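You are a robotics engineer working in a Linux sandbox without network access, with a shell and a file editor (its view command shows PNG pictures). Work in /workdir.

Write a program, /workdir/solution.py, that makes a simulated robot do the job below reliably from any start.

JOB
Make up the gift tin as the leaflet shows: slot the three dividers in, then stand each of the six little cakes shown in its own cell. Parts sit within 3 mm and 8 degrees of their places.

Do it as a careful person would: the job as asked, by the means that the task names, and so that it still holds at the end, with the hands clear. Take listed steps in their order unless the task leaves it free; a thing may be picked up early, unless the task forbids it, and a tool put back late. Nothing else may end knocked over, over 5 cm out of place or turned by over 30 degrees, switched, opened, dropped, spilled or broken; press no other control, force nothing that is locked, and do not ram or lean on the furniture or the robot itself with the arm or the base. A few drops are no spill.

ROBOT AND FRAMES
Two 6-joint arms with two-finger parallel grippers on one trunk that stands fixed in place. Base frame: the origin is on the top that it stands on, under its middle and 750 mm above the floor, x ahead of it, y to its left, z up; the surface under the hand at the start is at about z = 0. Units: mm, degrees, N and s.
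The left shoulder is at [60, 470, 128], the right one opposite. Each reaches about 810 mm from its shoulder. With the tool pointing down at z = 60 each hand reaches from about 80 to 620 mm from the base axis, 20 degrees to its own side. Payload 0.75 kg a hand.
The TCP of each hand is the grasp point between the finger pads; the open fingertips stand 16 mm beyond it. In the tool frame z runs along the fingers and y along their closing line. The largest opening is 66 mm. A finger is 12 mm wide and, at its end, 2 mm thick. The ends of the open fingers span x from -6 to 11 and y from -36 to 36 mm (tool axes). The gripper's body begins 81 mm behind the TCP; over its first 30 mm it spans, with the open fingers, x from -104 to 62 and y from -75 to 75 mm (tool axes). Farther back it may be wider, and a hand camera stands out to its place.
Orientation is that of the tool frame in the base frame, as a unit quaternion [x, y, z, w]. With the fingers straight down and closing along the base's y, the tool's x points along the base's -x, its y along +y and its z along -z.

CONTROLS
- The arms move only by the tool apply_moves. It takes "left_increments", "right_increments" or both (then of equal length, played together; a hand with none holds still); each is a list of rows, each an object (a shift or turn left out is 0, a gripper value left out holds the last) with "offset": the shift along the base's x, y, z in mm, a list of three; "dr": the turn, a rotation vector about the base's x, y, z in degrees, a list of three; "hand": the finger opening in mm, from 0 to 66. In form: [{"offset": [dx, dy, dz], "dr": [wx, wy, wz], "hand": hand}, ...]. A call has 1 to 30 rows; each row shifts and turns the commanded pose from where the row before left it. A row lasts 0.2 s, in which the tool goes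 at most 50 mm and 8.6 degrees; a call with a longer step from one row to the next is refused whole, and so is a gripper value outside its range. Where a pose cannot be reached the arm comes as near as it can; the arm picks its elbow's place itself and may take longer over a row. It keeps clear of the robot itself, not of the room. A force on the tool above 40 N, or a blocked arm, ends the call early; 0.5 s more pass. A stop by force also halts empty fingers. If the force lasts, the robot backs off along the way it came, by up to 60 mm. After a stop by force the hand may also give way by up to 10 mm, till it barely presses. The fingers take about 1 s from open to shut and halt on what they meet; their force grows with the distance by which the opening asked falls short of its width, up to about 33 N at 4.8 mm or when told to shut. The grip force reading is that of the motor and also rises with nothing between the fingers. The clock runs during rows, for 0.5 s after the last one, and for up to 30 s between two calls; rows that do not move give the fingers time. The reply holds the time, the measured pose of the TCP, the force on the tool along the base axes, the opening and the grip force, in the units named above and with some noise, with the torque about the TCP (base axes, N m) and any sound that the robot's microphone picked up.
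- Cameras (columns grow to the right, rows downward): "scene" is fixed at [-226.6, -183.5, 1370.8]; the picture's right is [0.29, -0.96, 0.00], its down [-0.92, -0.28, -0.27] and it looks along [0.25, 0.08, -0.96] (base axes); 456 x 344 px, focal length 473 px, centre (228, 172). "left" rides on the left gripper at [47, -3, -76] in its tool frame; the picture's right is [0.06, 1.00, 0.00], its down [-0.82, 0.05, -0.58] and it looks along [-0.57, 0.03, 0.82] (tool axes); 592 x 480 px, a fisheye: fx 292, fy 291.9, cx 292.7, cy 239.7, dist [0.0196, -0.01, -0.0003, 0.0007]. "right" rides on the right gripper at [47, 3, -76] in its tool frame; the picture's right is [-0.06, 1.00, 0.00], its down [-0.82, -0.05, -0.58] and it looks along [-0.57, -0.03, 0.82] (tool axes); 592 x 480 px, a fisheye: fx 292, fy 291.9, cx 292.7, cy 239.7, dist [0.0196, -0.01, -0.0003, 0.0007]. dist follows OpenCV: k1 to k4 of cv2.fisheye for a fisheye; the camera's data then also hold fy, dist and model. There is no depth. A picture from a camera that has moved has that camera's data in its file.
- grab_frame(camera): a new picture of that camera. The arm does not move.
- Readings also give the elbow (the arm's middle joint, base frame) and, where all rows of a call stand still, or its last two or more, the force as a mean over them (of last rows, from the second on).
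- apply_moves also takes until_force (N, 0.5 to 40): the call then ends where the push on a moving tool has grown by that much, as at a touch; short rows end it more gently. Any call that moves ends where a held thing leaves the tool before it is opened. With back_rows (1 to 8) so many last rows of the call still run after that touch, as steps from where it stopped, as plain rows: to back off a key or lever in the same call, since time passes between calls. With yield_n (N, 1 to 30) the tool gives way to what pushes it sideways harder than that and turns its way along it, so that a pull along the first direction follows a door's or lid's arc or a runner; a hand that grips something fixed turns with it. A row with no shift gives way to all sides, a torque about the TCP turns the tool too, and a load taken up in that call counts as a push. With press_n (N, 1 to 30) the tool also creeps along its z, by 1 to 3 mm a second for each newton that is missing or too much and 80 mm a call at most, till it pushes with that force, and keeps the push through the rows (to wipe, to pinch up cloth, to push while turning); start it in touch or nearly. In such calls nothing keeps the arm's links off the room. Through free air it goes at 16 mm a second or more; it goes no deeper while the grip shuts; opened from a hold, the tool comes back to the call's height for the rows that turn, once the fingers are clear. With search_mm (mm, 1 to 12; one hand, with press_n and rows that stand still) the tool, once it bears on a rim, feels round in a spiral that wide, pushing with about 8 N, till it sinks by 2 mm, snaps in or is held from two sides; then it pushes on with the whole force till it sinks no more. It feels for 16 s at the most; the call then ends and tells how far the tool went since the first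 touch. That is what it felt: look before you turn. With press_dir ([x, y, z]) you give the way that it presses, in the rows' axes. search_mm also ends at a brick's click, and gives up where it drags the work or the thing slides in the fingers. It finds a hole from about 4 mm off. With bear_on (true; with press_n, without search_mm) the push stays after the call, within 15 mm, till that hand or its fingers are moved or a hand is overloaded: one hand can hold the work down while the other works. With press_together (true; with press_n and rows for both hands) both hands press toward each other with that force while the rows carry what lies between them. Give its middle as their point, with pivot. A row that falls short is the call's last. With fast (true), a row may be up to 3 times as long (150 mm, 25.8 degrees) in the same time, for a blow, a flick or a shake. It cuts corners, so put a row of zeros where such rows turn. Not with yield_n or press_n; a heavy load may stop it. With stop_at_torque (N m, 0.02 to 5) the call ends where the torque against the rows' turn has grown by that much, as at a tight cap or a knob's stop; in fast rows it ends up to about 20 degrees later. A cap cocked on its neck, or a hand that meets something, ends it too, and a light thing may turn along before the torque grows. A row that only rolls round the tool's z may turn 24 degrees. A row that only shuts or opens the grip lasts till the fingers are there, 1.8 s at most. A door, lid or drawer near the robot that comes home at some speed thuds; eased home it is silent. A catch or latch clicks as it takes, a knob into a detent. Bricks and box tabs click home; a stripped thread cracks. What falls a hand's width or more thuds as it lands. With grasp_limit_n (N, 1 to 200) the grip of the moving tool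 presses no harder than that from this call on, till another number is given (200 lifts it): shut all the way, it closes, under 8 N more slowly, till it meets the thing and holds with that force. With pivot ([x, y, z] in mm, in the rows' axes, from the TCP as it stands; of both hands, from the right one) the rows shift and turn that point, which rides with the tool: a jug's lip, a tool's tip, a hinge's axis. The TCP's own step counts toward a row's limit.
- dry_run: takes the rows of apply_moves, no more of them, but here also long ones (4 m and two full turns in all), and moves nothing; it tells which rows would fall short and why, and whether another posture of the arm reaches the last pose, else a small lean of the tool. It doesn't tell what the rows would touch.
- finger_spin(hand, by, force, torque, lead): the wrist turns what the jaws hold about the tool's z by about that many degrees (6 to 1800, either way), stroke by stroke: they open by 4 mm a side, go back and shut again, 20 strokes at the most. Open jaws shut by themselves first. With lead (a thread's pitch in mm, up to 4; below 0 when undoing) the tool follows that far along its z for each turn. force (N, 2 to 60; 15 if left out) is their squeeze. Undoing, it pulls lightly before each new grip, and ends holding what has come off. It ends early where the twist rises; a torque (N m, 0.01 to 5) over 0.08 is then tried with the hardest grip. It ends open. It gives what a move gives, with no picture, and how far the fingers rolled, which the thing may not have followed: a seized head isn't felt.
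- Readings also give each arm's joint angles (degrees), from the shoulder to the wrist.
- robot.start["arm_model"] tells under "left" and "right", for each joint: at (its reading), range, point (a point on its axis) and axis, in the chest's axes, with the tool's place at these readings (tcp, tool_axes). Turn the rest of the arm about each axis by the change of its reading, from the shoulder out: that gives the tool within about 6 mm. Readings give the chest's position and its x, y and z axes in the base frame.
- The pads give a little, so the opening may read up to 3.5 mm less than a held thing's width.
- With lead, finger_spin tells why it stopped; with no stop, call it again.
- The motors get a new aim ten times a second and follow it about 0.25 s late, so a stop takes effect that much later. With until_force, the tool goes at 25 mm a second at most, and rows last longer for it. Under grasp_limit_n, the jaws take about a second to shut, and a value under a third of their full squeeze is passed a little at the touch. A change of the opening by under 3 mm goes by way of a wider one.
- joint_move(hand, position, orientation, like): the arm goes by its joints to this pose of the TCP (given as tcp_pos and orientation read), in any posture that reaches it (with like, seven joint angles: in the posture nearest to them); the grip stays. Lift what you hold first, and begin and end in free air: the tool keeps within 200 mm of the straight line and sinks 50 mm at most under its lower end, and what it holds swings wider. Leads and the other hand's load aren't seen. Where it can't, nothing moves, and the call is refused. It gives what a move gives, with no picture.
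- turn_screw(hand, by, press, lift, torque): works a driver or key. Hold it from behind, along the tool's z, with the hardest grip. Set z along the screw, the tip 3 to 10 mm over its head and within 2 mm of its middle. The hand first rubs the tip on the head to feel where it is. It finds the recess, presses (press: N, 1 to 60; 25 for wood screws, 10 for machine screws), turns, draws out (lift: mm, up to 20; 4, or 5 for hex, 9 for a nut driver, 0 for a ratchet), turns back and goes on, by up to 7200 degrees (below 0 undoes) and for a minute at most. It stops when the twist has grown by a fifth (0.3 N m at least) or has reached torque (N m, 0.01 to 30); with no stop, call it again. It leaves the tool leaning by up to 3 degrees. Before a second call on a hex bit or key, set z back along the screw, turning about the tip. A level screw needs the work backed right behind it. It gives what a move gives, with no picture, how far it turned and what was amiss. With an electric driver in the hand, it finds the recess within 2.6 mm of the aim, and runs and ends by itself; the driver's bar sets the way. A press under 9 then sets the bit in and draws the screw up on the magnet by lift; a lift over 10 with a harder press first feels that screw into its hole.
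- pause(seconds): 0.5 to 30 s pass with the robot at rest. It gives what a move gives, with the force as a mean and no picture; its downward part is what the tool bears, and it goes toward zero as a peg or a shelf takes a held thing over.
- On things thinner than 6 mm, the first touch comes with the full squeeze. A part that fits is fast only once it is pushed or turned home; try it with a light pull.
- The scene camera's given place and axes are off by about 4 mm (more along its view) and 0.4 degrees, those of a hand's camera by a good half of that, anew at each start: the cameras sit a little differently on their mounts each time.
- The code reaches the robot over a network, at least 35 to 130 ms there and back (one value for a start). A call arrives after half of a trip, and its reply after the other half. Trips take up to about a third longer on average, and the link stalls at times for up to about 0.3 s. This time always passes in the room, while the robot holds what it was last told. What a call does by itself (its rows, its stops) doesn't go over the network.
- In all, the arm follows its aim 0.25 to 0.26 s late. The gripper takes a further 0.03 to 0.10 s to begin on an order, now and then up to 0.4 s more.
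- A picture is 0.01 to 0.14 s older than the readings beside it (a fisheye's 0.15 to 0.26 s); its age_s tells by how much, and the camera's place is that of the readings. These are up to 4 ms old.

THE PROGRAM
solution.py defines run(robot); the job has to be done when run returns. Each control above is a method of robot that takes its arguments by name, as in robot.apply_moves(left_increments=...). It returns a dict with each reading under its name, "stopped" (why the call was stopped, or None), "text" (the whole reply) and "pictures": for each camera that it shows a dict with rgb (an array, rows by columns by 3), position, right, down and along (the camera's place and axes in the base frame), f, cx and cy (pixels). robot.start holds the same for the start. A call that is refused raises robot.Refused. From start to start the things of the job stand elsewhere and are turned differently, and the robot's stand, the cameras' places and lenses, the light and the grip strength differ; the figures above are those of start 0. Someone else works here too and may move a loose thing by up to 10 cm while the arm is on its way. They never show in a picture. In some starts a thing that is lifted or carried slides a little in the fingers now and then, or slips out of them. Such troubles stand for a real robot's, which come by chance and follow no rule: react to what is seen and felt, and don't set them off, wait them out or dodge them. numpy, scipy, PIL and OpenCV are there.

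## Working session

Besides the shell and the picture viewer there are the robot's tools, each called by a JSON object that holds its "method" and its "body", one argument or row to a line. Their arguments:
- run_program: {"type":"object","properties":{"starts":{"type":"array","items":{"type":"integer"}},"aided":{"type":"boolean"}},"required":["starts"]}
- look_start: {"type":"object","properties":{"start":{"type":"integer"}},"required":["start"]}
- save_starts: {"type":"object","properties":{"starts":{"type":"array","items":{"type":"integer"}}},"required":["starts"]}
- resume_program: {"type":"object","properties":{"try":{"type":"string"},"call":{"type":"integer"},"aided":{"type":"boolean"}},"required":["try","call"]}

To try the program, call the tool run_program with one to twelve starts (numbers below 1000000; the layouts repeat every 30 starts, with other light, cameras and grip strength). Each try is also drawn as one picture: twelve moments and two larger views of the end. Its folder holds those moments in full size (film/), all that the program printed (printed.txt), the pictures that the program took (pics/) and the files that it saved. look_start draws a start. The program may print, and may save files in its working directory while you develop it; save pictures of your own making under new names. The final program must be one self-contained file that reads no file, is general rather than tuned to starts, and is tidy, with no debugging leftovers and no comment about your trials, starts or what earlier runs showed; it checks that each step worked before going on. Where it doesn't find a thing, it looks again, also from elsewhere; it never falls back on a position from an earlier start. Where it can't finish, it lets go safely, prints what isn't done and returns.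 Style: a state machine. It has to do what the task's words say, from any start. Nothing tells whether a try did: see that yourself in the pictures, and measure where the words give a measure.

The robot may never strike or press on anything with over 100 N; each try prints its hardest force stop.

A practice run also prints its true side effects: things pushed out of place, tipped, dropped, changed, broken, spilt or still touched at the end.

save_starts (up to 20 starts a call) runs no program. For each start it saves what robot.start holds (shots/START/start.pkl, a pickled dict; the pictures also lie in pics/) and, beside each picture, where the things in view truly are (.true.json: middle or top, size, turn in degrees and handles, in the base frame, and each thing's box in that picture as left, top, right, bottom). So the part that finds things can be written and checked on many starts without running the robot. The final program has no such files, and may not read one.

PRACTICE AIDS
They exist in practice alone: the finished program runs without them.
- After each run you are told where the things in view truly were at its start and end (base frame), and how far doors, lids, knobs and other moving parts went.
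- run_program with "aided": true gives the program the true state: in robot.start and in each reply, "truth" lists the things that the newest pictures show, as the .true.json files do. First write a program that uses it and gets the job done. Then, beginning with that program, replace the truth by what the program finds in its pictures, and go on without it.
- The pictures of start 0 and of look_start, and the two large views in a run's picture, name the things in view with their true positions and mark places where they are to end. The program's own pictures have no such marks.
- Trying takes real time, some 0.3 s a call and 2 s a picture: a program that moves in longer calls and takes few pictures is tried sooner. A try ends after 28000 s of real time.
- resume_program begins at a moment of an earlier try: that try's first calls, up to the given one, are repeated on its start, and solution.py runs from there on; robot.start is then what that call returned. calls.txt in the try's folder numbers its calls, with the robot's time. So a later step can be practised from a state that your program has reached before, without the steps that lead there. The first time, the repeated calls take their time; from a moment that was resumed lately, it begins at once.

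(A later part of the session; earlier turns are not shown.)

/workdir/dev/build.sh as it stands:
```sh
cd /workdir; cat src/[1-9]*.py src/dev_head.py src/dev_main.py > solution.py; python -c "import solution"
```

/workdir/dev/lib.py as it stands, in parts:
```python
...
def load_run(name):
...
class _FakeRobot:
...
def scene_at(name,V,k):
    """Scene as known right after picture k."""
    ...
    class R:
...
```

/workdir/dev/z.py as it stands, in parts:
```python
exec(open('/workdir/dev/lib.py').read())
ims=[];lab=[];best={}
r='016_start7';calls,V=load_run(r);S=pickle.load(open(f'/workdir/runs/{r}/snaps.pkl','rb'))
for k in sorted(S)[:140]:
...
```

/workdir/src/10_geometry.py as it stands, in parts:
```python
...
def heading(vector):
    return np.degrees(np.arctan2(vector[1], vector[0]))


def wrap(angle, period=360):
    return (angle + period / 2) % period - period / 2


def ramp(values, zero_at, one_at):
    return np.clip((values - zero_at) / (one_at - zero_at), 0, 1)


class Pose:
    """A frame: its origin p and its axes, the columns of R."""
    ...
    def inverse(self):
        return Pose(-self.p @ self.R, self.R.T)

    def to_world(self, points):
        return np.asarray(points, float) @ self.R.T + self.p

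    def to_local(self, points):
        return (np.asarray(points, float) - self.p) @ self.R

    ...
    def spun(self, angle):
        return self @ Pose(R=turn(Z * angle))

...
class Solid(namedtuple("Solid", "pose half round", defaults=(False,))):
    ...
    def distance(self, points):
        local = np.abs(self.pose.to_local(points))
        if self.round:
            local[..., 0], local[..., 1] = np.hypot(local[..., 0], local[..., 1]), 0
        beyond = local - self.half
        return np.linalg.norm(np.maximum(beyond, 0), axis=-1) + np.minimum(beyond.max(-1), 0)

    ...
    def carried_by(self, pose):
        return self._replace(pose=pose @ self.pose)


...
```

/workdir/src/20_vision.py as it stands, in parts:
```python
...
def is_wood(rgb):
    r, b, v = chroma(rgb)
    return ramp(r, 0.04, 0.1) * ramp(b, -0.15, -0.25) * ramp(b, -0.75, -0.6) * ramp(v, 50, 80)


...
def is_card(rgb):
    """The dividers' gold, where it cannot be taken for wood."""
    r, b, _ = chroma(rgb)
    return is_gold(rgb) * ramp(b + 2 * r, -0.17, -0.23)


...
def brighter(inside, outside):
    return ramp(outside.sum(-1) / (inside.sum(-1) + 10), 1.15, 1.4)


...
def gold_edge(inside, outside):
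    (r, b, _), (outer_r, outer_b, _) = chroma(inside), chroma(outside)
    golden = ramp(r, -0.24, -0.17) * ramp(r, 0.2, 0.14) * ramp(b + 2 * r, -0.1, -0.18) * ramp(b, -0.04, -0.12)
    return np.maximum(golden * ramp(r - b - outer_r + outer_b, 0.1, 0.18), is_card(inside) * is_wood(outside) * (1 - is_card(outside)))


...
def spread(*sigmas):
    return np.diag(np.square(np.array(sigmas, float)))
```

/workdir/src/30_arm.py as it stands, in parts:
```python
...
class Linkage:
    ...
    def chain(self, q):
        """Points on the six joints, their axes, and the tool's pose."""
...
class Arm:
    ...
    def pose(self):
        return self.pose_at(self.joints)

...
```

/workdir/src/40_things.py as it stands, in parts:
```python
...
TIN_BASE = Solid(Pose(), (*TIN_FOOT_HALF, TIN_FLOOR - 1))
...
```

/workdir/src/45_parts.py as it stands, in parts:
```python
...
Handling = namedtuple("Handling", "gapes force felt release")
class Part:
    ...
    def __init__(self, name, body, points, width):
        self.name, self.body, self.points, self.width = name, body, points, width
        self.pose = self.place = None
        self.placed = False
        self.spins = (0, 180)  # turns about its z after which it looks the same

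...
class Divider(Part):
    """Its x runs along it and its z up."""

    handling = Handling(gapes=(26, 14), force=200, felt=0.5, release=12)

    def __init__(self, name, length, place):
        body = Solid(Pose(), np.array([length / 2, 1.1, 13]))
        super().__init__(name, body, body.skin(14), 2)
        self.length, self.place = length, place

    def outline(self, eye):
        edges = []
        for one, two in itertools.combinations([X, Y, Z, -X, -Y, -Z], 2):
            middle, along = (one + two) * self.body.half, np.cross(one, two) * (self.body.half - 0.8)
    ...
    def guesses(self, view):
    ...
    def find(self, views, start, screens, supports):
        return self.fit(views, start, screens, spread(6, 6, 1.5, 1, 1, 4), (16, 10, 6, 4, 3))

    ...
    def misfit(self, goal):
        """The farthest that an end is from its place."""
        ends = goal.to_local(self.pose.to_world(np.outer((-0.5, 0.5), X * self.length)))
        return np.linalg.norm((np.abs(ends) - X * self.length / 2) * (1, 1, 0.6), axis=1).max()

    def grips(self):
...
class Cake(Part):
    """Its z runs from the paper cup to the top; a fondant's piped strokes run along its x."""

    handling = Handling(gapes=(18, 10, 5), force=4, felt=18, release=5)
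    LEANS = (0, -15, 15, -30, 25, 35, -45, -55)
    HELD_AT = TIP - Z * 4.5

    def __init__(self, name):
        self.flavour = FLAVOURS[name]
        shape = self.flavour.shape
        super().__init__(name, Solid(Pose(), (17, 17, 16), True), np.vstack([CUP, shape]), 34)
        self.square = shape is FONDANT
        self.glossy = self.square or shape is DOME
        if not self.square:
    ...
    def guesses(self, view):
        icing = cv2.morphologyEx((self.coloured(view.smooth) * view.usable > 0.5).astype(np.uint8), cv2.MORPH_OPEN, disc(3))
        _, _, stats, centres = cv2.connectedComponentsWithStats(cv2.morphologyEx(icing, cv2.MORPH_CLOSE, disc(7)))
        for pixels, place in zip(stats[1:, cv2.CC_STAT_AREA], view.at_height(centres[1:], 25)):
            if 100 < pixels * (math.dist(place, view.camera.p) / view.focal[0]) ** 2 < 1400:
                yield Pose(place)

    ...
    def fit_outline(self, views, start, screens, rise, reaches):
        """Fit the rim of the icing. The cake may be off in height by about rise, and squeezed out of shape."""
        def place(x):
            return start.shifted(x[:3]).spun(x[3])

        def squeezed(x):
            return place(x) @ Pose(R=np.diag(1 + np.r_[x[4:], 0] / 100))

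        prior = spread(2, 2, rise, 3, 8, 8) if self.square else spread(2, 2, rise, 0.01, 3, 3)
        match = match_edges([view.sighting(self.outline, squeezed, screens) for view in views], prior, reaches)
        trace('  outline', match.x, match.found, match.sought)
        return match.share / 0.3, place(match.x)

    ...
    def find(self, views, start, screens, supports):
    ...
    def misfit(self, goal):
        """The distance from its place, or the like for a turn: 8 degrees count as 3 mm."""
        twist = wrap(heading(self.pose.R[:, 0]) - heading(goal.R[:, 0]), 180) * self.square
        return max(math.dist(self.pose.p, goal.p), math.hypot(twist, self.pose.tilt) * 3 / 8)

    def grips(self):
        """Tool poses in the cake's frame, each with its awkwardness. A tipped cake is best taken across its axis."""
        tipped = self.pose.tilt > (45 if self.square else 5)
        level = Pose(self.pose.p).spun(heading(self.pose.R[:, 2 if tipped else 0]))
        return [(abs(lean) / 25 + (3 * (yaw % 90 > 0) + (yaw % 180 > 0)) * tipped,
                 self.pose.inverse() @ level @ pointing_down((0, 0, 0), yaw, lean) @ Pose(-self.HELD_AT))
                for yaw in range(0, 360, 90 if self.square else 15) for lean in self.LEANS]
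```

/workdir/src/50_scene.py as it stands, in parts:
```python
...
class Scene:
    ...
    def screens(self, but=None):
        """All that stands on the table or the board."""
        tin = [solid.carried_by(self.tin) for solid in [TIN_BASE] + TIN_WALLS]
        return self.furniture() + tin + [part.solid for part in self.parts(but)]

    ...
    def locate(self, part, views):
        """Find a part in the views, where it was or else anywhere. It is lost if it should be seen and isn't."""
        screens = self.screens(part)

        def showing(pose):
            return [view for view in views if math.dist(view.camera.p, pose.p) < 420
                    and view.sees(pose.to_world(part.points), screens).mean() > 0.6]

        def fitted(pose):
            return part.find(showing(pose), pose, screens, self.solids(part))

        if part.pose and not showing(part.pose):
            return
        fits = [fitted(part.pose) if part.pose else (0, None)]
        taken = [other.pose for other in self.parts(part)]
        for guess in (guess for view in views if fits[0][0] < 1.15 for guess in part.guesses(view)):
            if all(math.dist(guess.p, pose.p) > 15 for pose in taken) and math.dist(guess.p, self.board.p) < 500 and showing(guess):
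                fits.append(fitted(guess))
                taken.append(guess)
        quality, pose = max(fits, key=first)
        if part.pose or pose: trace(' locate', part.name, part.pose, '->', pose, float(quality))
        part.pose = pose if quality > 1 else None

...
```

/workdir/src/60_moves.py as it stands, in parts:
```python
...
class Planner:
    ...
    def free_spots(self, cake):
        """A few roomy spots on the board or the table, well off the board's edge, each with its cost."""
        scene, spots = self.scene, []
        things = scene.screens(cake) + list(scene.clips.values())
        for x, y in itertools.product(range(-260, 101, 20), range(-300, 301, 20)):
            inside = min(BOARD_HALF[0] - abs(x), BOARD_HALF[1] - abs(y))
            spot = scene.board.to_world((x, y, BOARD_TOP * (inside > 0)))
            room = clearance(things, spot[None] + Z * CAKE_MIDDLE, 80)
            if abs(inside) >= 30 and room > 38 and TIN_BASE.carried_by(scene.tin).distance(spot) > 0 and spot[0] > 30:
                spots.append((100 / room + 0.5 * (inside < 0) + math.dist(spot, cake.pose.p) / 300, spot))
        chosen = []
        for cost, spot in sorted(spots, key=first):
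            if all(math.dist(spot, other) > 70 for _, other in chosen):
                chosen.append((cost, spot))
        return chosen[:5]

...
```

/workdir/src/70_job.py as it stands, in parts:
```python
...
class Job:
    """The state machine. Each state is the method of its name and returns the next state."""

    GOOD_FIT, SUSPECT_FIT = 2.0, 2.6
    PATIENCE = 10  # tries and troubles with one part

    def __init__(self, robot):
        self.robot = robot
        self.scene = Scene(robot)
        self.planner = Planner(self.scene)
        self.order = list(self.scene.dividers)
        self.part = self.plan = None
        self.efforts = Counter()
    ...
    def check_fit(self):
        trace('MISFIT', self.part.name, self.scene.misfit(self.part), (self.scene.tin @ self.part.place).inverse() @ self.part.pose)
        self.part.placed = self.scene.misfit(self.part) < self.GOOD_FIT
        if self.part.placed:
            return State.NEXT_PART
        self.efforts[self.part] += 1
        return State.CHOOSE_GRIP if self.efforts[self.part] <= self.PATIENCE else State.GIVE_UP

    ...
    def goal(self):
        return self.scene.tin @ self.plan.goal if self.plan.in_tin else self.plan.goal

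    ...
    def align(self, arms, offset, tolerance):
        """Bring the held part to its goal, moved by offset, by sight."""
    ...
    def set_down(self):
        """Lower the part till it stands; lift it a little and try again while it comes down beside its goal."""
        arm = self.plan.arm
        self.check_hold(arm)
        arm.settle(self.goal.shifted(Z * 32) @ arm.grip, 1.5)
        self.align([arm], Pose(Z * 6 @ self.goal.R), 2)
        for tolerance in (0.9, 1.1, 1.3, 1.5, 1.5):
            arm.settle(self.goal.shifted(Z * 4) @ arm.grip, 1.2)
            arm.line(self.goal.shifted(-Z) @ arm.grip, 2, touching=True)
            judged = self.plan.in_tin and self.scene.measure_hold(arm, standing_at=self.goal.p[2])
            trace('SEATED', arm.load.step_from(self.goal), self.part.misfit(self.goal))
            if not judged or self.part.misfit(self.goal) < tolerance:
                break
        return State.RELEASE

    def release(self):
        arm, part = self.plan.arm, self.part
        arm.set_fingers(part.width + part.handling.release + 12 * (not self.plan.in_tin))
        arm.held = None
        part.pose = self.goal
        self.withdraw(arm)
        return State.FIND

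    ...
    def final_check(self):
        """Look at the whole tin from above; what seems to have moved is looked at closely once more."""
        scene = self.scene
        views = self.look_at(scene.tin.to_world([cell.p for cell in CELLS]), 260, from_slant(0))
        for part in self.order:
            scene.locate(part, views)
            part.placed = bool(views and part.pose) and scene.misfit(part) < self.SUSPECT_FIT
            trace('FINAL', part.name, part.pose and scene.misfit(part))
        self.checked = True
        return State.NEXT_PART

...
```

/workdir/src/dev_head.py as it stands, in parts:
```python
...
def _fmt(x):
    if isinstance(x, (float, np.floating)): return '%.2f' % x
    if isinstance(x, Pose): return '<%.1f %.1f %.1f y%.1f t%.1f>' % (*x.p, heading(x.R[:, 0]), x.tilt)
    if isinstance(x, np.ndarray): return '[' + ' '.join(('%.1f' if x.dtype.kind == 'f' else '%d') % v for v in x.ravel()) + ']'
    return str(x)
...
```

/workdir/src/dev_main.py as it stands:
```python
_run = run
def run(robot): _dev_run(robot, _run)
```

View /workdir/pics/m.png

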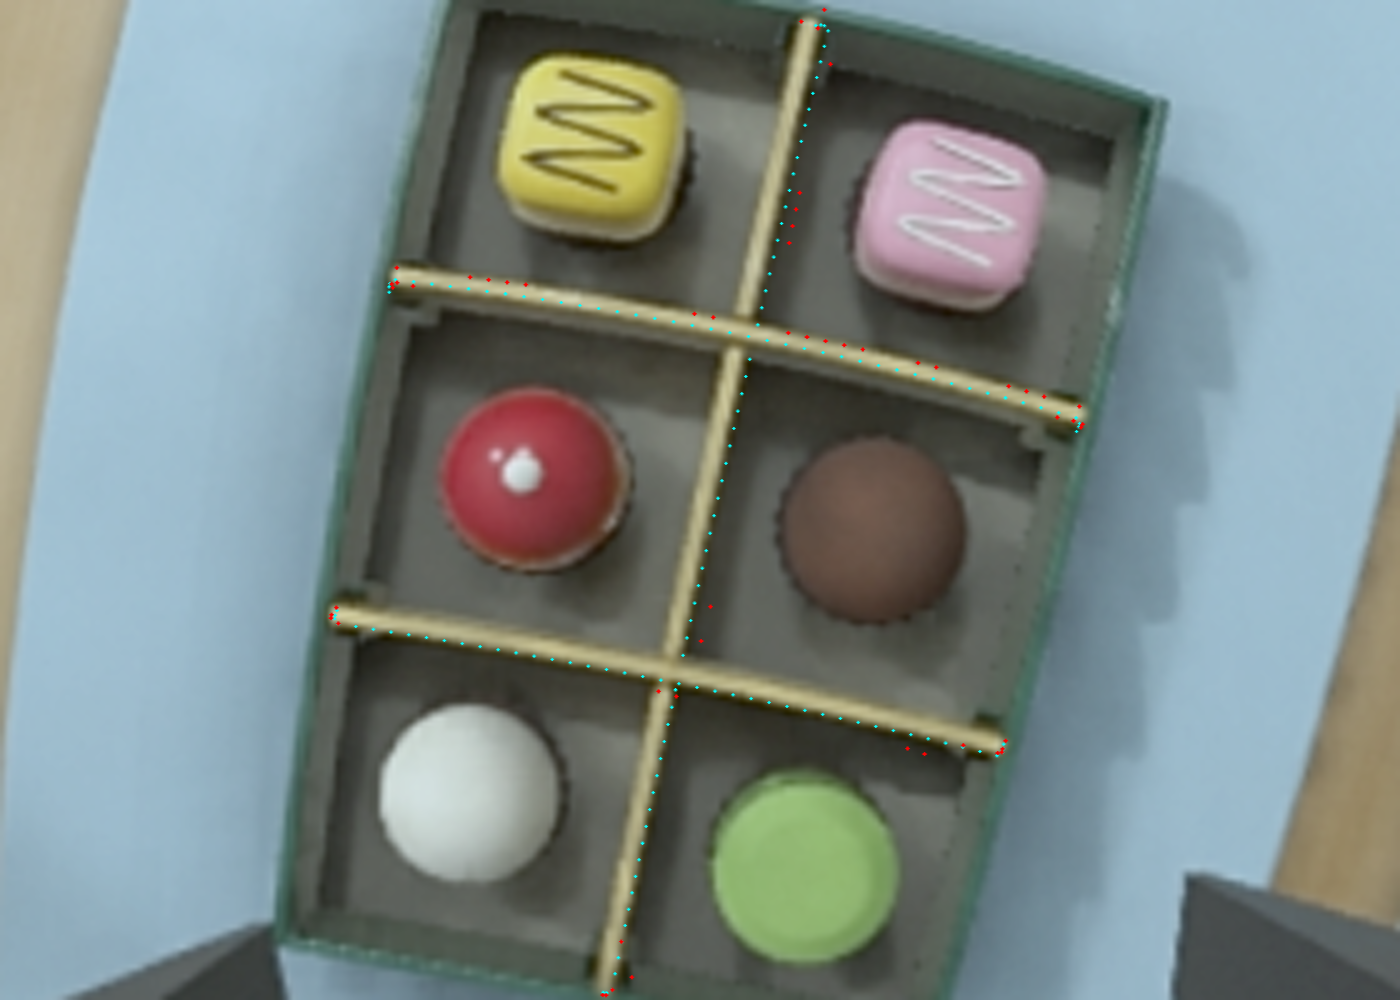

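```bash
cd /workdir && python - <<'E'
def sub(f,a,b):
    s=open(f).read(); assert s.count(a)==1,(f,a,s.count(a)); open(f,'w').write(s.replace(a,b))
sub('src/20_vision.py','''    return np.maximum(golden * ramp(r - b - outer_r + outer_b, 0.1, 0.18), is_card(inside) * is_wood(outside) * (1 - is_card(outside)))
''','''    stands_out = np.maximum(is_wood(outside), brighter(outside, inside)) * (1 - is_card(outside))
    return np.maximum(golden * ramp(r - b - outer_r + outer_b, 0.1, 0.18), is_card(inside) * stands_out)
''')
f='src/45_parts.py'
sub(f,'''        """The farthest that an end is from its place."""
        ends = goal.to_local(self.pose.to_world(np.outer((-0.5, 0.5), X * self.length)))
        return np.linalg.norm((np.abs(ends) - X * self.length / 2) * (1, 1, 0.6), axis=1).max()
''','''        """The farthest that an end is from its place."""
        ends = goal.to_local(self.pose.to_world(np.outer((-0.5, 0.5), X * self.length)))
        return np.linalg.norm((np.abs(ends) - X * self.length / 2) * (1, 1, 0.75), axis=1).max()
''')
sub(f,'''    handling = Handling(gapes=(26, 14), force=200, felt=0.5, release=12)
''','''    handling = Handling(gapes=(26, 14), force=200, felt=0.5, release=12)
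    good_fit = 2.6  # the slots leave it some play
''')
sub(f,'''felt=18, release=5)
''','''felt=18, release=5)
    good_fit = 2.0
''')
sub(f,"spread(2, 2, rise, 3, 8, 8)","spread(2, 2, rise, 3, 5, 5)")
sub(f,'''        twist = wrap(heading(self.pose.R[:, 0]) - heading(goal.R[:, 0]), 180) * self.square
        return max(math.dist(self.pose.p, goal.p), math.hypot(twist, self.pose.tilt) * 3 / 8)
''','''        off = goal.inverse() @ self.pose
        twist = wrap(heading(off.R[:, 0]), 180) * self.square
        return max(np.linalg.norm(off.p), math.hypot(twist, off.tilt) * 3 / 8)
''')
sub(f,'''        """Tool poses in the cake's frame, each with its awkwardness. A tipped cake is best taken across its axis."""
        tipped = self.pose.tilt > (45 if self.square else 5)
        level = Pose(self.pose.p).spun(heading(self.pose.R[:, 2 if tipped else 0]))
''','''        """Tool poses in the cake's frame, each with its awkwardness.

        A soft fondant is held by its paper cup, and a tipped cake across its axis.
        """
        tipped = self.pose.tilt > 5
        level = Pose(self.pose.to_world(-5 * Z * self.square)).spun(heading(self.pose.R[:, 2 if tipped else 0]))
''')
sub(f,"for yaw in range(0, 360, 90 if self.square else 15) for","for yaw in range(0, 360, 15) for")
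f='src/50_scene.py'
sub(f,'''        for guess in (guess for view in views if fits[0][0] < 1.15 for guess in part.guesses(view)):
            if all(''','''        guesses = itertools.chain(*map(part.guesses, views), [self.tin @ part.place] if part.was_placed else [])
        for guess in guesses if fits[0][0] < 1.15 else []:
            if all(''')
sub('src/45_parts.py','''        self.placed = False
''','''        self.placed = self.was_placed = False
''')
f='src/60_moves.py'
sub(f,'''            if abs(inside) >= 30 and room > 38 and TIN_BASE.carried_by(scene.tin).distance(spot) > 0 and spot[0] > 30:
                spots.append((100 / room + 0.5 * (inside < 0) + math.dist(spot, cake.pose.p) / 300, spot))
''','''            way, onward = math.dist(spot, cake.pose.p), math.dist(spot, scene.tin.p)
            beside_tin = TIN_BASE.carried_by(scene.tin).distance(spot) > 0
            if abs(inside) >= 30 and room > 38 and beside_tin and spot[0] > 30 and (way > 60 or cake.pose.tilt > 5):
                spots.append((100 / room + 0.5 * (inside < 0) + (way + 2 * onward) / 500, spot))
''')
f='src/70_job.py'
sub(f,'''    GOOD_FIT, SUSPECT_FIT = 2.0, 2.6
''','')
sub(f,"self.scene.misfit(self.part) < self.GOOD_FIT","self.scene.misfit(self.part) < self.part.good_fit")
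sub(f,"scene.misfit(part) < self.SUSPECT_FIT","scene.misfit(part) < part.good_fit + 0.6")
sub(f,'''        self.align([arm], Pose(Z * 6 @ self.goal.R), 2)
''','''        if self.plan.in_tin:
            self.align([arm], Pose(Z * 6), 2)
''')
sub(f,'''        part.pose = self.goal
''','''        part.pose, part.was_placed = self.goal, self.plan.in_tin
''')
E
cat > dev/a.py <<'E'
exec(open('/workdir/dev/lib.py').read())
r='016_start7';calls,V=load_run(r)
for k in (138,139,137,132,120,108,95):
    sc=scene_at(r,V,k);v=V[k]
    for d in sc.dividers: d.pose=sc.tin@d.place
    for d in sc.dividers:
        q,p=d.find([v],d.pose,sc.screens(d),None);print(k,'%.2f'%q,_fmt(d.pose.inverse()@p))
E
python dev/a.py; grep -n "fond" tab.txt | head -5; head -c 1500 tab.txt
```

```text
138 1.59 <-0.3 0.7 0.2 y0.0 t0.0>
138 1.68 <-0.0 -1.0 0.1 y0.2 t1.2>
138 1.94 <-0.1 0.7 0.0 y0.2 t0.0>
139 1.24 <3.6 1.7 0.0 y0.2 t0.5>
139 1.73 <-0.7 0.8 0.2 y0.1 t0.7>
139 1.59 <-0.6 0.1 0.3 y2.4 t0.0>
137 1.81 <-0.1 0.1 0.1 y0.0 t0.4>
137 1.54 <0.1 0.1 0.2 y0.2 t0.5>
137 1.84 <0.4 -1.7 -0.1 y3.2 t0.1>
132 1.78 <-0.2 -0.2 0.1 y0.1 t0.4>
132 1.54 <0.1 0.1 0.3 y0.2 t0.4>
132 2.12 <-0.6 -1.9 -0.1 y0.1 t0.0>
120 1.93 <0.0 -0.4 0.0 y0.1 t0.1>
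120 2.13 <0.1 -0.6 0.2 y0.1 t0.2>
120 1.25 <0.0 -0.5 0.3 y0.1 t0.5>
108 1.96 <0.0 -0.4 0.0 y0.1 t0.0>
108 1.49 <-0.0 -0.6 0.2 y0.1 t0.3>
108 1.44 <0.1 -0.4 0.2 y0.1 t0.9>
95 1.81 <-0.6 -0.2 0.8 y0.1 t0.4>
95 2.16 <0.1 -0.5 0.3 y-0.2 t0.5>
95 0.98 <0.2 -0.9 0.4 y-0.1 t1.0>
== 0 [351.7, 34.3, 219.4] [358.4, -398.9, 255.5] [-226.6 -183.5 1370.8] 472.6 [60.0, 470.0, 0.0]
     apric(262,-190,24 y72) blue(190,-45,9 y-90) choco(35,-137,18 y28 TILT72) cocon(188,-253,25 y-17) TIN(190,-45,22 y-90) LEAF(451,-47,133 y-95) green(262,-256,23 y81) lemon(262,-322,24 y90) long(190,120,21 y-180) pink(91,-248,24 y2) purpl(118,-190,23 y90) raspb(194,-193,24 y165) short(190,170,21 y-180) short(190,220,21 y-180)
== 1 [342.8, 80.5, 216.6] [292.0, -200.2, 278.0] [-120.3  248.6  954.2] 351.6 [60.0, 470.0, 0.0]
     apric(262,-140,24 y72) blue(190,5,9 y-90) choco(63,-169,25 y-105) cocon(190,-272,25 y99) TIN(190,5,22 y-90) LEAF(453,59,133 y-92) green(262,-206,23 y81) lemon(262,-272,24 y90) long(190,170,21 y-180) pink(204,-203,24 y-56) purpl(118,-140,23 y90) raspb(84,-67,24 y-94) short(190,220,21 y-180) short(190,270,21 y-180)
== 2 [320.4, 150.2, 277.3] [324.8, -136.2, 240.9] [-104.5 -110.7 1288.5] 472.6 [60.0, 470.0, 0.0]
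     apric(362,-140,24 y72) blue(290,5,9 y-90) choco(304,-183,25 y12) cocon(395,-26,25 y-5) TIN(290,5,22 y-90) LEAF(570,-23,133 y-92) green(193,-3,23 y158) lemon(362,-272,24 y90) long(290,170,21 y-180) pink(92,-85,16 y102) purpl(218,-140,23 y90) raspb(274,-124,24 y-92) short(290,220,21 y-180) short(290,270,21 y-180)
== 3 [333.5, 114.7, 216.9] [318.8, -148.8, 218.1] [ -85.7  -57.9 1010.6] 383.7 [60.0, 470.0, 0.0]
     apric(262,-140,24 y72) blue(190,5,9 y-90) choco(89,-211,25 y-179) cocon(24,-83,16 y94 TILT102) TIN(190,5,22 y-90) LEAF(454,96,133 y-95) g
```

```bash
cd /workdir && cat > dev/ed.py <<'E'
import glob
def sub(f,a,b):
    f=glob.glob(f'/workdir/src/{f}*')[0]
    s=open(f).read(); assert s.count(a)==1,(f,a,s.count(a)); open(f,'w').write(s.replace(a,b))
E
python - <<'E'
import sys; sys.path.insert(0,'dev')
from ed import sub
sub('45','''# They are sure to have the part if they stay farther apart than felt.
Handling = namedtuple("Handling", "gapes force felt release")''','''# They are sure to have the part if they stay farther apart than felt. A part is set anew unless its misfit is
# under good_fit, or in the final check under fair_fit.
Handling = namedtuple("Handling", "gapes force felt release good_fit fair_fit")''')
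sub('45','''release=12)
    good_fit = 2.6  # the slots leave it some play
''','''release=12, good_fit=2.6, fair_fit=5)
''')
sub('45','''release=5)
    good_fit = 2.0
''','''release=5, good_fit=1.9, fair_fit=2.3)
''')
sub('70','''        self.part.placed = self.scene.misfit(self.part) < self.part.good_fit
''','''        handling = self.part.handling
        self.part.placed = self.scene.misfit(self.part) < (handling.fair_fit if self.checked else handling.good_fit)
''')
sub('70',"part.good_fit + 0.6","part.handling.fair_fit")
E
sh dev/build.sh; grep -o "== [0-9]*\|[a-z]*([-0-9,]* y[-0-9]* TILT[0-9]*)" tab.txt | tr '\n' ' '
```

```text
== 0 choco(35,-137,18 y28 TILT72) == 1 == 2 == 3 cocon(24,-83,16 y94 TILT102) == 4 raspb(28,-146,14 y31 TILT108) == 5 == 6 == 7 green(195,-125,19 y-140 TILT20) == 8 choco(79,-195,16 y91 TILT99) raspb(96,-307,20 y47 TILT21) == 9 choco(44,-99,20 y-61 TILT19) == 10 == 11 green(126,-288,17 y65 TILT94) == 12 == 13 == 14 pink(25,-68,16 y-131 TILT99) == 15 == 16 == 17 == 18 == 19 == 20 choco(195,-250,20 y-36 TILT20) lemon(173,-131,16 y-87 TILT98) == 21 raspb(149,-169,20 y-96 TILT26) == 22 lemon(97,-184,20 y115 TILT22) raspb(95,-273,20 y156 TILT20) == 23 == 24 lemon(126,-192,16 y9 TILT102) == 25 == 26 cocon(177,-158,16 y85 TILT104) == 27 raspb(95,-249,19 y-143 TILT20) == 28 pink(196,-210,19 y-150 TILT21) == 29 == 30 choco(36,-137,18 y28 TILT72) == 31 == 32 == 33 cocon(24,-83,16 y94 TILT102) == 34 raspb(28,-146,14 y31 TILT108) == 35 == 36 == 37 green(195,-125,19 y-140 TILT20) == 38 choco(79,-195,16 y91 TILT99) raspb(96,-307,20 y47 TILT21) == 39 choco(44,-99,20 y-61 TILT19) 
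```

{"method": "run_program", "body": {
  "starts": [0,2,3,4,8,9],
  "aided": true
}}

```text
start 0: the program ran to its end; ended at 592 s after 239 calls; force stops 0; side effects: none; picture: runs/022_start0/film.png
truly, at the start (base frame, mm): long divider middle [190.0, 120.0, 21.0], turned -180.0 degrees; short divider middle [190.0, 170.0, 21.0], turned -180.0 degrees; short divider middle [190.0, 220.0, 21.0], turned -180.0 degrees; pink fondant cake middle [91.0, -248.0, 24.0], turned 2.0 degrees; chocolate truffle middle [35.0, -137.0, 18.0], turned 28.0 degrees; green macaron middle [262.0, -256.0, 23.0], turned 81.0 degrees; lemon fondant cake middle [262.0, -322.0, 24.0], turned 90.0 degrees; raspberry dome middle [194.0, -193.0, 24.0], turned 165.0 degrees; coconut ball middle [188.0, -253.0, 25.0], turned -17.0 degrees; gift tin leaflet middle [451.0, -47.0, 133.0], turned -95.0 degrees; gift tin middle [190.0, -45.0, 22.0], turned -90.0 degrees; blue pastry board middle [190.0, -45.0, 9.0], turned -90.0 degrees; apricot dome middle [262.0, -190.0, 24.0], turned 72.0 degrees; purple macaron middle [118.0, -190.0, 23.0], turned 90.0 degrees
truly, at the end (base frame, mm): long divider middle [191.0, -44.0, 25.0], turned 90.0 degrees; short divider middle [191.0, -73.0, 25.0], turned -180.0 degrees; short divider middle [191.0, -15.0, 25.0], turned -180.0 degrees; pink fondant cake middle [217.0, 13.0, 28.0], turned -92.0 degrees; chocolate truffle middle [35.0, -137.0, 18.0], turned 28.0 degrees; green macaron middle [262.0, -255.0, 23.0], turned 81.0 degrees; lemon fondant cake middle [262.0, -321.0, 24.0], turned 90.0 degrees; raspberry dome middle [194.0, -192.0, 24.0], turned 165.0 degrees; coconut ball middle [188.0, -252.0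, 25.0], turned -17.0 degrees; apricot dome middle [262.0, -189.0, 24.0], turned 72.0 degrees; purple macaron middle [118.0, -190.0, 23.0], turned 90.0 degrees; gift tin leaflet middle [451.0, -47.0, 133.0], turned -95.0 degrees; gift tin middle [191.0, -44.0, 22.0], turned -90.0 degrees
truly, parts that move: light switch rocker turns from -7 (shut) to 7 (open) degrees: 7 at the start, 7 to 7 on the way, 7 at the end
choose_grip: there is no way to take the pink fondant
choose_grip: there is no way to take the pink fondant
choose_grip: there is no way to take the pink fondant
choose_grip: there is no way to take the pink fondant
choose_grip: there is no way to take the pink fondant
Not done: pink fondant, chocolate truffle, green macaron, lemon fondant, raspberry dome, coconut ball

start 2: the program ran to its end; ended at 490 s after 190 calls; force stops 0; side effects: none; picture: runs/022_start2/film.png
truly, at the start (base frame, mm): long divider middle [290.0, 170.0, 21.0], turned -180.0 degrees; short divider middle [290.0, 220.0, 21.0], turned -180.0 degrees; short divider middle [290.0, 270.0, 21.0], turned -180.0 degrees; pink fondant cake middle [92.0, -85.0, 16.0], turned 102.0 degrees; chocolate truffle middle [304.0, -183.0, 25.0], turned 12.0 degrees; green macaron middle [193.0, -3.0, 23.0], turned 158.0 degrees; lemon fondant cake middle [362.0, -272.0, 24.0], turned 90.0 degrees; raspberry dome middle [274.0, -124.0, 24.0], turned -92.0 degrees; coconut ball middle [395.0, -26.0, 25.0], turned -5.0 degrees; apricot dome middle [362.0, -140.0, 24.0], turned 72.0 degrees; purple macaron middle [218.0, -140.0, 23.0], turned 90.0 degrees; gift tin middle [290.0, 5.0, 22.0], turned -90.0 degrees; blue pastry board middle [290.0, 5.0, 9.0],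 turned -90.0 degrees; gift tin leaflet middle [570.0, -23.0, 133.0], turned -92.0 degrees
truly, at the end (base frame, mm): long divider middle [291.0, 5.0, 25.0], turned 90.0 degrees; short divider middle [291.0, -25.0, 25.0], turned -180.0 degrees; short divider middle [291.0, 35.0, 25.0], turned -180.0 degrees; pink fondant cake middle [319.0, 64.0, 28.0], turned -84.0 degrees; chocolate truffle middle [304.0, -183.0, 25.0], turned 12.0 degrees; green macaron middle [193.0, -3.0, 23.0], turned 158.0 degrees; lemon fondant cake middle [362.0, -272.0, 24.0], turned 90.0 degrees; raspberry dome middle [274.0, -124.0, 24.0], turned -92.0 degrees; coconut ball middle [395.0, -26.0, 25.0], turned -5.0 degrees; purple macaron middle [218.0, -140.0, 23.0], turned 90.0 degrees; apricot dome middle [362.0, -140.0, 24.0], turned 72.0 degrees
choose_grip: there is no way to take the pink fondant
choose_grip: there is no way to take the pink fondant
choose_grip: there is no way to take the pink fondant
choose_grip: there is no way to take the pink fondant
choose_grip: there is no way to take the pink fondant
Not done: pink fondant, chocolate truffle, green macaron, lemon fondant, raspberry dome, coconut ball

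start 3: the program ran to its end; ended at 642 s after 309 calls; force stops 0; side effects: none; picture: runs/022_start3/film.png
truly, at the start (base frame, mm): long divider middle [190.0, 170.0, 21.0], turned -180.0 degrees; short divider middle [190.0, 220.0, 21.0], turned -180.0 degrees; short divider middle [190.0, 270.0, 21.0], turned -180.0 degrees; pink fondant cake middle [118.0, -272.0, 24.0], turned 108.0 degrees; chocolate truffle middle [89.0, -211.0, 25.0], turned -179.0 degrees; green macaron middle [199.0, -204.0, 23.0], turned -114.0 degrees; lemon fondant cake middle [262.0, -272.0, 24.0], turned 90.0 degrees; raspberry dome middle [-60.0, -75.0, 16.0], turned 60.0 degrees; coconut ball middle [24.0, -83.0, 16.0], turned 94.0 degrees; gift tin leaflet middle [454.0, 96.0, 133.0], turned -95.0 degrees; apricot dome middle [262.0, -140.0, 24.0], turned 72.0 degrees; gift tin middle [190.0, 5.0, 22.0], turned -90.0 degrees; blue pastry board middle [190.0, 5.0, 9.0], turned -90.0 degrees; purple macaron middle [118.0, -140.0, 23.0], turned 90.0 degrees
truly, at the end (base frame, mm): long divider middle [190.0, 2.0, 25.0], turned 90.0 degrees; short divider middle [189.0, 32.0, 25.0], turned -180.0 degrees; short divider middle [190.0, -27.0, 25.0], turned -180.0 degrees; pink fondant cake middle [219.0, 62.0, 28.0], turned 92.0 degrees; chocolate truffle middle [219.0, 4.0, 29.0], turned 46.0 degrees; green macaron middle [219.0, -55.0, 27.0], turned 141.0 degrees; lemon fondant cake middle [160.0, 61.0, 28.0], turned 92.0 degrees; raspberry dome middle [-62.0, -75.0, 16.0], turned 60.0 degrees; coconut ball middle [24.0, -83.0, 16.0], turned 94.0 degrees; purple macaron middle [118.0, -140.0, 23.0], turned 90.0 degrees; gift tin middle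 [190.0, 3.0, 22.0], turned -90.0 degrees; blue pastry board middle [190.0, 6.0, 9.0], turned -90.0 degrees; apricot dome middle [262.0, -139.0, 24.0], turned 72.0 degrees; gift tin leaflet middle [454.0, 96.0, 133.0], turned -95.0 degrees
truly, parts that move: light switch rocker turns from -7 (shut) to 7 (open) degrees: 7 at the start, 7 to 7 on the way, 7 at the end
carry: no free way for the right arm
carry: no free way for the right arm
carry: no free way for the right arm
carry: no free way for the right arm
carry: no free way for the right arm
carry: no free way for the right arm
carry: no free way for the right arm
carry: no free way for the right arm
carry: no free way for the right arm
carry: no free way for the right arm
finish: no free way for the right arm
Not done: raspberry dome, coconut ball

start 4: the program ran to its end; ended at 504 s after 203 calls; force stops 0; side effects: none; picture: runs/022_start4/film.png
truly, at the start (base frame, mm): long divider middle [190.0, 170.0, 21.0], turned -180.0 degrees; short divider middle [190.0, 220.0, 21.0], turned -180.0 degrees; short divider middle [190.0, 270.0, 21.0], turned -180.0 degrees; pink fondant cake middle [182.0, -200.0, 24.0], turned -161.0 degrees; chocolate truffle middle [110.0, -210.0, 25.0], turned -159.0 degrees; green macaron middle [301.0, -198.0, 23.0], turned 0.0 degrees; lemon fondant cake middle [262.0, -272.0, 24.0], turned 90.0 degrees; raspberry dome middle [28.0, -146.0, 14.0], turned 31.0 degrees; coconut ball middle [190.0, -272.0, 25.0], turned 99.0 degrees; gift tin leaflet middle [469.0, 59.0, 133.0], turned -88.0 degrees; gift tin middle [190.0, 5.0, 22.0], turned -90.0 degrees; blue pastry board middle [190.0, 5.0, 9.0], turned -90.0 degrees; apricot dome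 middle [262.0, -140.0, 24.0], turned 72.0 degrees; purple macaron middle [118.0, -140.0, 23.0], turned 90.0 degrees
truly, at the end (base frame, mm): long divider middle [191.0, 5.0, 25.0], turned 90.0 degrees; short divider middle [191.0, 34.0, 25.0], turned 180.0 degrees; short divider middle [191.0, -25.0, 25.0], turned 180.0 degrees; pink fondant cake middle [219.0, 59.0, 28.0], turned 89.0 degrees; chocolate truffle middle [110.0, -210.0, 25.0], turned -159.0 degrees; green macaron middle [301.0, -198.0, 23.0], turned 0.0 degrees; lemon fondant cake middle [262.0, -272.0, 24.0], turned 90.0 degrees; raspberry dome middle [28.0, -146.0, 14.0], turned 31.0 degrees; coconut ball middle [190.0, -272.0, 25.0], turned 99.0 degrees; apricot dome middle [262.0, -140.0, 24.0], turned 72.0 degrees; purple macaron middle [118.0, -140.0, 23.0], turned 90.0 degrees; gift tin leaflet middle [469.0, 59.0, 133.0], turned -88.0 degrees
truly, parts that move: light switch rocker turns from -7 (shut) to 7 (open) degrees: 7 at the start, 7 to 7 on the way, 7 at the end
choose_grip: there is no way to take the pink fondant
choose_grip: there is no way to take the pink fondant
choose_grip: there is no way to take the pink fondant
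choose_grip: there is no way to take the pink fondant
choose_grip: there is no way to take the pink fondant
Not done: pink fondant, chocolate truffle, green macaron, lemon fondant, raspberry dome, coconut ball

start 8: the program ran to its end; ended at 927 s after 460 calls; force stops 0; side effects: none; picture: runs/022_start8/film.png
truly, at the start (base frame, mm): long divider middle [240.0, 70.0, 21.0], turned -180.0 degrees; short divider middle [240.0, 120.0, 21.0], turned -180.0 degrees; short divider middle [240.0, 170.0, 21.0], turned -180.0 degrees; pink fondant cake middle [221.0, -280.0, 24.0], turned 102.0 degrees; chocolate truffle middle [79.0, -195.0, 16.0], turned 91.0 degrees; green macaron middle [347.0, -303.0, 23.0], turned 175.0 degrees; lemon fondant cake middle [312.0, -372.0, 24.0], turned 90.0 degrees; raspberry dome middle [96.0, -307.0, 20.0], turned 47.0 degrees; coconut ball middle [240.0, -372.0, 25.0], turned 99.0 degrees; apricot dome middle [312.0, -240.0, 24.0], turned 72.0 degrees; purple macaron middle [168.0, -240.0, 23.0], turned 90.0 degrees; door lever middle [676.0, 711.0, 271.0], turned to -0.0 degrees (shut 0.0, open 40.0); gift tin middle [240.0, -95.0, 22.0], turned -90.0 degrees; gift tin leaflet middle [500.0, -87.0, 133.0], turned -93.0 degrees; blue pastry board middle [240.0, -95.0, 9.0], turned -90.0 degrees
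truly, at the end (base frame, mm): long divider middle [238.0, -96.0, 25.0], turned 91.0 degrees; short divider middle [239.0, -126.0, 25.0], turned -179.0 degrees; short divider middle [238.0, -67.0, 25.0], turned 0.0 degrees; pink fondant cake middle [266.0, -38.0, 28.0], turned 91.0 degrees; chocolate truffle middle [269.0, -98.0, 29.0], turned 57.0 degrees; green macaron middle [268.0, -155.0, 27.0], turned 176.0 degrees; lemon fondant cake middle [208.0, -38.0, 28.0], turned -87.0 degrees; raspberry dome middle [208.0, -98.0, 28.0], turned 13.0 degrees; coconut ball middle [209.0, -156.0, 29.0], turned 124.0 degrees; apricot dome middle [312.0, -240.0, 24.0], turned 72.0 degrees; purple macaron middle [168.0, -240.0, 23.0], turned 90.0 degrees; gift tin middle [238.0, -96.0, 22.0], turned -89.0 degrees; blue pastry board middle [240.0, -95.0, 9.0], turned -90.0 degrees; gift tin leaflet middle [500.0, -87.0, 133.0], turned -93.0 degrees
truly, parts that move: door lever turns from 0 (shut) to 40 (open) degrees: -0 at the start, -0 to -0 on the way, -0 at the end; light switch rocker turns from -7 (shut) to 7 (open) degrees: 7 at the start, 7 to 7 on the way, 7 at the end
The gift tin is made up.

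start 9: the program ran to its end; ended at 875 s after 392 calls; force stops 0; side effects: none; picture: runs/022_start9/film.png
truly, at the start (base frame, mm): long divider middle [190.0, 170.0, 21.0], turned -180.0 degrees; short divider middle [190.0, 220.0, 21.0], turned -180.0 degrees; short divider middle [190.0, 270.0, 21.0], turned -180.0 degrees; pink fondant cake middle [-45.0, -163.0, 16.0], turned 149.0 degrees; chocolate truffle middle [44.0, -99.0, 20.0], turned -61.0 degrees; green macaron middle [276.0, -196.0, 23.0], turned 107.0 degrees; lemon fondant cake middle [262.0, -272.0, 24.0], turned 90.0 degrees; raspberry dome middle [207.0, -200.0, 24.0], turned 82.0 degrees; coconut ball middle [173.0, -125.0, 25.0], turned -138.0 degrees; apricot dome middle [262.0, -140.0, 24.0], turned 72.0 degrees; gift tin leaflet middle [456.0, -19.0, 133.0], turned -91.0 degrees; gift tin middle [190.0, 5.0, 22.0], turned -90.0 degrees; blue pastry board middle [190.0, 5.0, 9.0], turned -90.0 degrees; purple macaron middle [118.0, -140.0, 23.0], turned 90.0 degrees
truly, at the end (base frame, mm): long divider middle [190.0, 6.0, 25.0], turned 90.0 degrees; short divider middle [190.0, 35.0, 25.0], turned -180.0 degrees; short divider middle [191.0, -23.0, 25.0], turned -180.0 degrees; pink fondant cake middle [218.0, 65.0, 28.0], turned 92.0 degrees; chocolate truffle middle [220.0, 6.0, 29.0], turned 20.0 degrees; green macaron middle [220.0, -53.0, 27.0], turned 47.0 degrees; lemon fondant cake middle [161.0, 64.0, 28.0], turned -89.0 degrees; raspberry dome middle [161.0, 7.0, 28.0], turned -24.0 degrees; coconut ball middle [161.0, -53.0, 29.0], turned 118.0 degrees; apricot dome middle [262.0, -140.0, 24.0], turned 72.0 degrees; purple macaron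 middle [118.0, -140.0, 23.0], turned 90.0 degrees
truly, parts that move: light switch rocker turns from -7 (shut) to 7 (open) degrees: 7 at the start, 7 to 7 on the way, 7 at the end
The gift tin is made up.
```

```bash
cd /workdir; python dev/report.py 022 | uniq -f2 | cut -c1-150; for s in 0 2 4; do echo == $s; grep -E "pink|PLAN|GRIP|ALIGN|SEATED|STATE REL" runs/022_start$s/trace.txt | grep -v "  cake\|locate\|panel\|STATE [CFPS]" | sed -n '/MISFIT pink/,$p' | head -26 | cut -c1-170; done
```

```text
022_start0 picks 5 [239 p73] real 765.58 cpu 184.69 tin +1 +1 +0° err 4.0 207.5/t72 157.6 350.7 151.5 151.3
     [230 p69] TROUBLE there is no way to take the pink fondant
022_start2 picks 4 [190 p58] real 639.93 cpu 161.62 tin +1 +0 +0° err 1.5 188.7 137.3 350.7 129.6 136.4
     [181 p54] TROUBLE there is no way to take the pink fondant
022_start3 picks 8 [309 p85] real 718.81 cpu 112.35 tin +0 -2 +0° err 0.5 1.1 1.1 1.1 235.8 139.1/t102
     [290 p84] TROUBLE no free way for the right arm
022_start4 picks 4 [203 p63] real 655.16 cpu 176.06 tin +0 +0 +0° err 5.0 241.3 165.5 351.0 200.9/t108 220.0
     [194 p59] TROUBLE there is no way to take the pink fondant
022_start8 picks 14 [460 p121] real 1036.89 cpu 199.67 tin -2 -1 +1° err 1.6 2.9 0.7 0.7 1.6 0.7
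022_start9 picks 11 [392 p104] real 924.73 cpu 168.44 tin +0 +1 +0° err 1.5 0.5 0.5 1.1 1.1 0.5
== 0
[185 p59] MISFIT pink fondant 292.76 <-129.4 -262.6 -3.6 y-88.0 t0.0>
[185 p59]  choose pink fondant 7.65 1298
[185 p59] PLAN right <88.2 -236.6 30.9 y-43.0 t180.0> 52 <222.0 26.1 34.5 y-135.0 t180.0> <219.8 23.9 28.0 y-180.0 t0.0>
[189 p60]  track pink fondant <90.0 -238.6 23.9 y-87.0 t0.0> [-0.4 0.1 -0.5 0.0 0.0 1.0] 1.38
[191 p60] GRIP 29.10 2.30 [1.1 2.2 1.3 0.4 -0.2 -0.3]
[194 p61]    TRUE pink fondant cake [221 11 66] -91 1
[194 p61] HELD pink fondant 29.10
[194 p61]  track pink fondant <221.2 20.8 65.2 y-178.9 t0.3> [-0.1 -0.3 -1.7 -0.0 -0.0 0.9] 2.32
[200 p62]    TRUE pink fondant cake [220 15 33] -92 0
[200 p62] HELD pink fondant 29.10
[200 p62]  track pink fondant <220.2 24.7 31.6 y-179.7 t0.1> [0.5 0.3 -0.2 0.0 0.0 0.2] 2.08
[200 p62] ALIGN 2.45 [-0.4 -0.4 -2.4 0.1 -0.0 0.2]
[205 p63]    TRUE pink fondant cake [219 14 34] -92 1
[205 p63] HELD pink fondant 29.10
[205 p63]  track pink fondant <219.7 23.8 32.3 y-179.8 t0.4> [0.1 0.1 -0.3 0.0 0.0 0.2] 1.98
[205 p63] ALIGN 1.75 [0.1 0.4 -1.7 0.3 -0.1 0.1]
[208 p64]    TRUE pink fondant cake [220 16 30] -92 0
[208 p64] STANDS pink fondant 29.10
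[208 p64]  track pink fondant <220.7 26.0 28.0 y-179.6 t0.3> [0.1 -0.0 -0.1 -0.0 -0.0 0.1] 2.08
[208 p64] SEATED [0.9 1.6 -0.0 0.3 -0.2 0.3] 1.86
[212 p65]    TRUE pink fondant cake [220 16 32] -92 0
[212 p65] STANDS pink fondant 29.10
[212 p65]  track pink fondant <221.3 26.1 28.0 y-179.9 t0.2> [0.8 0.6 -1.6 0.0 0.0 -0.2] 2.03
[212 p65] SEATED [1.5 1.8 0.0 0.1 -0.1 0.0] 2.37
[216 p66]    TRUE pink fondant cake [219 15 33] -92 0
[216 p66] STANDS pink fondant 29.10
== 2
[144 p46] MISFIT pink fondant 273.73 <-229.7 -148.3 -12.1 y11.9 t0.0>
[144 p46]  choose pink fondant 12.56 1394
[144 p46] PLAN left <89.7 -77.2 22.4 y57.1 t180.0> 52 <322.9 76.5 34.5 y-134.9 t180.0> <320.7 74.3 28.0 y-179.9 t0.0>
[149 p47]  track pink fondant <89.9 -74.8 15.9 y12.5 t0.0> [-1.5 -0.2 0.0 0.0 0.0 0.5] 1.39
[153 p47] GRIP 27.00 10.70 [0.3 -2.0 1.2 -0.4 -0.3 0.3]
[156 p48]    TRUE pink fondant cake [322 69 75] -90 0
[156 p48] HELD pink fondant 27.00
[156 p48]  track pink fondant <323.1 78.8 73.7 y-179.9 t0.3> [1.5 1.7 -0.4 0.0 -0.0 -0.0] 1.41
[161 p49]    TRUE pink fondant cake [321 65 33] -87 1
[161 p49] HELD pink fondant 27.00
[161 p49]  track pink fondant <321.9 75.1 31.4 y178.9 t0.3> [0.5 0.4 -1.2 0.0 0.0 -1.3] 1.67
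[161 p49] ALIGN 2.93 [-1.0 -1.0 -2.6 -0.3 0.0 -1.2]
[167 p50]    TRUE pink fondant cake [319 63 35] -85 1
[167 p50] HELD pink fondant 27.00
[167 p50]  track pink fondant <320.4 73.8 32.7 y179.3 t0.1> [0.3 0.3 -0.7 0.0 0.0 -0.7] 1.62
[167 p50] ALIGN 1.37 [0.5 0.3 -1.3 -0.1 0.1 -0.8]
[170 p51]    TRUE pink fondant cake [321 62 29] -85 0
[170 p51] STANDS pink fondant 27.00
[170 p51]  track pink fondant <322.1 73.0 28.0 y179.5 t0.2> [-0.2 -0.2 0.5 0.0 -0.0 -0.5] 1.72
[170 p51] SEATED [1.1 -1.1 -0.0 -0.1 -0.1 -0.6] 1.56
[173 p52]    TRUE pink fondant cake [320 62 30] -84 1
[173 p52] STANDS pink fondant 27.00
[173 p52]  track pink fondant <321.6 73.0 28.0 y179.7 t0.2> [0.2 0.1 -0.0 -0.0 0.0 -0.2] 1.82
[173 p52] SEATED [0.7 -1.1 -0.0 0.1 0.2 -0.4] 1.31
[176 p53]    TRUE pink fondant cake [320 63 29] -84 1
[176 p53] STANDS pink fondant 27.00
== 4
[148 p49] MISFIT pink fondant 266.04 <-38.2 -263.3 -3.8 y-70.7 t0.0>
[148 p49]  choose pink fondant 7.51 1307
[148 p49] PLAN right <176.0 -197.3 30.7 y-25.3 t180.0> 52 <217.2 67.1 34.5 y-134.6 t180.0> <215.0 64.9 28.0 y-179.6 t0.0>
[152 p50]  track pink fondant <178.8 -199.0 23.9 y-70.4 t0.0> [0.0 -0.3 -0.3 0.0 0.0 -0.1] 1.38
[154 p50] GRIP 29.40 3.10 [2.4 0.8 2.0 0.4 -0.3 -0.4]
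[157 p51]    TRUE pink fondant cake [220 65 73] 89 0
[157 p51] HELD pink fondant 29.40
[157 p51]  track pink fondant <215.3 66.5 71.9 y-178.9 t0.3> [0.6 0.6 -1.1 -0.0 -0.0 0.4] 2.36
[162 p52]    TRUE pink fondant cake [220 63 33] 89 1
[162 p52] HELD pink fondant 29.40
[162 p52]  track pink fondant <215.4 65.0 32.0 y-179.6 t0.2> [0.4 0.4 -0.4 0.0 0.0 -0.0] 2.10
[162 p52] ALIGN 2.04 [-0.2 0.0 -2.0 -0.0 0.2 0.1]
[164 p53]    TRUE pink fondant cake [220 63 34] 89 1
[164 p53] HELD pink fondant 29.40
[164 p53]  track pink fondant <215.3 65.0 32.4 y-179.5 t0.0> [0.1 0.1 -0.3 0.0 -0.0 0.1] 2.05
[164 p53] ALIGN 1.58 [-0.2 0.1 -1.6 -0.0 -0.0 0.2]
[169 p54]    TRUE pink fondant cake [220 64 31] 88 0
[169 p54] STANDS pink fondant 29.40
[169 p54]  track pink fondant <216.2 66.4 28.0 y-179.6 t0.2> [0.4 0.4 -1.0 -0.0 -0.0 0.2] 2.10
[169 p54] SEATED [1.0 1.4 0.0 0.2 -0.1 0.1] 1.75
[175 p55]    TRUE pink fondant cake [219 62 30] 88 1
[175 p55] STANDS pink fondant 29.40
[175 p55]  track pink fondant <214.6 63.9 28.0 y179.7 t0.1> [-0.4 -0.3 0.8 0.0 -0.0 -0.6] 2.21
[175 p55] SEATED [-0.6 -1.2 -0.0 -0.0 -0.1 -0.6] 1.29
[180 p56]    TRUE pink fondant cake [219 63 32] 89 1
[180 p56] STANDS pink fondant 29.40
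```

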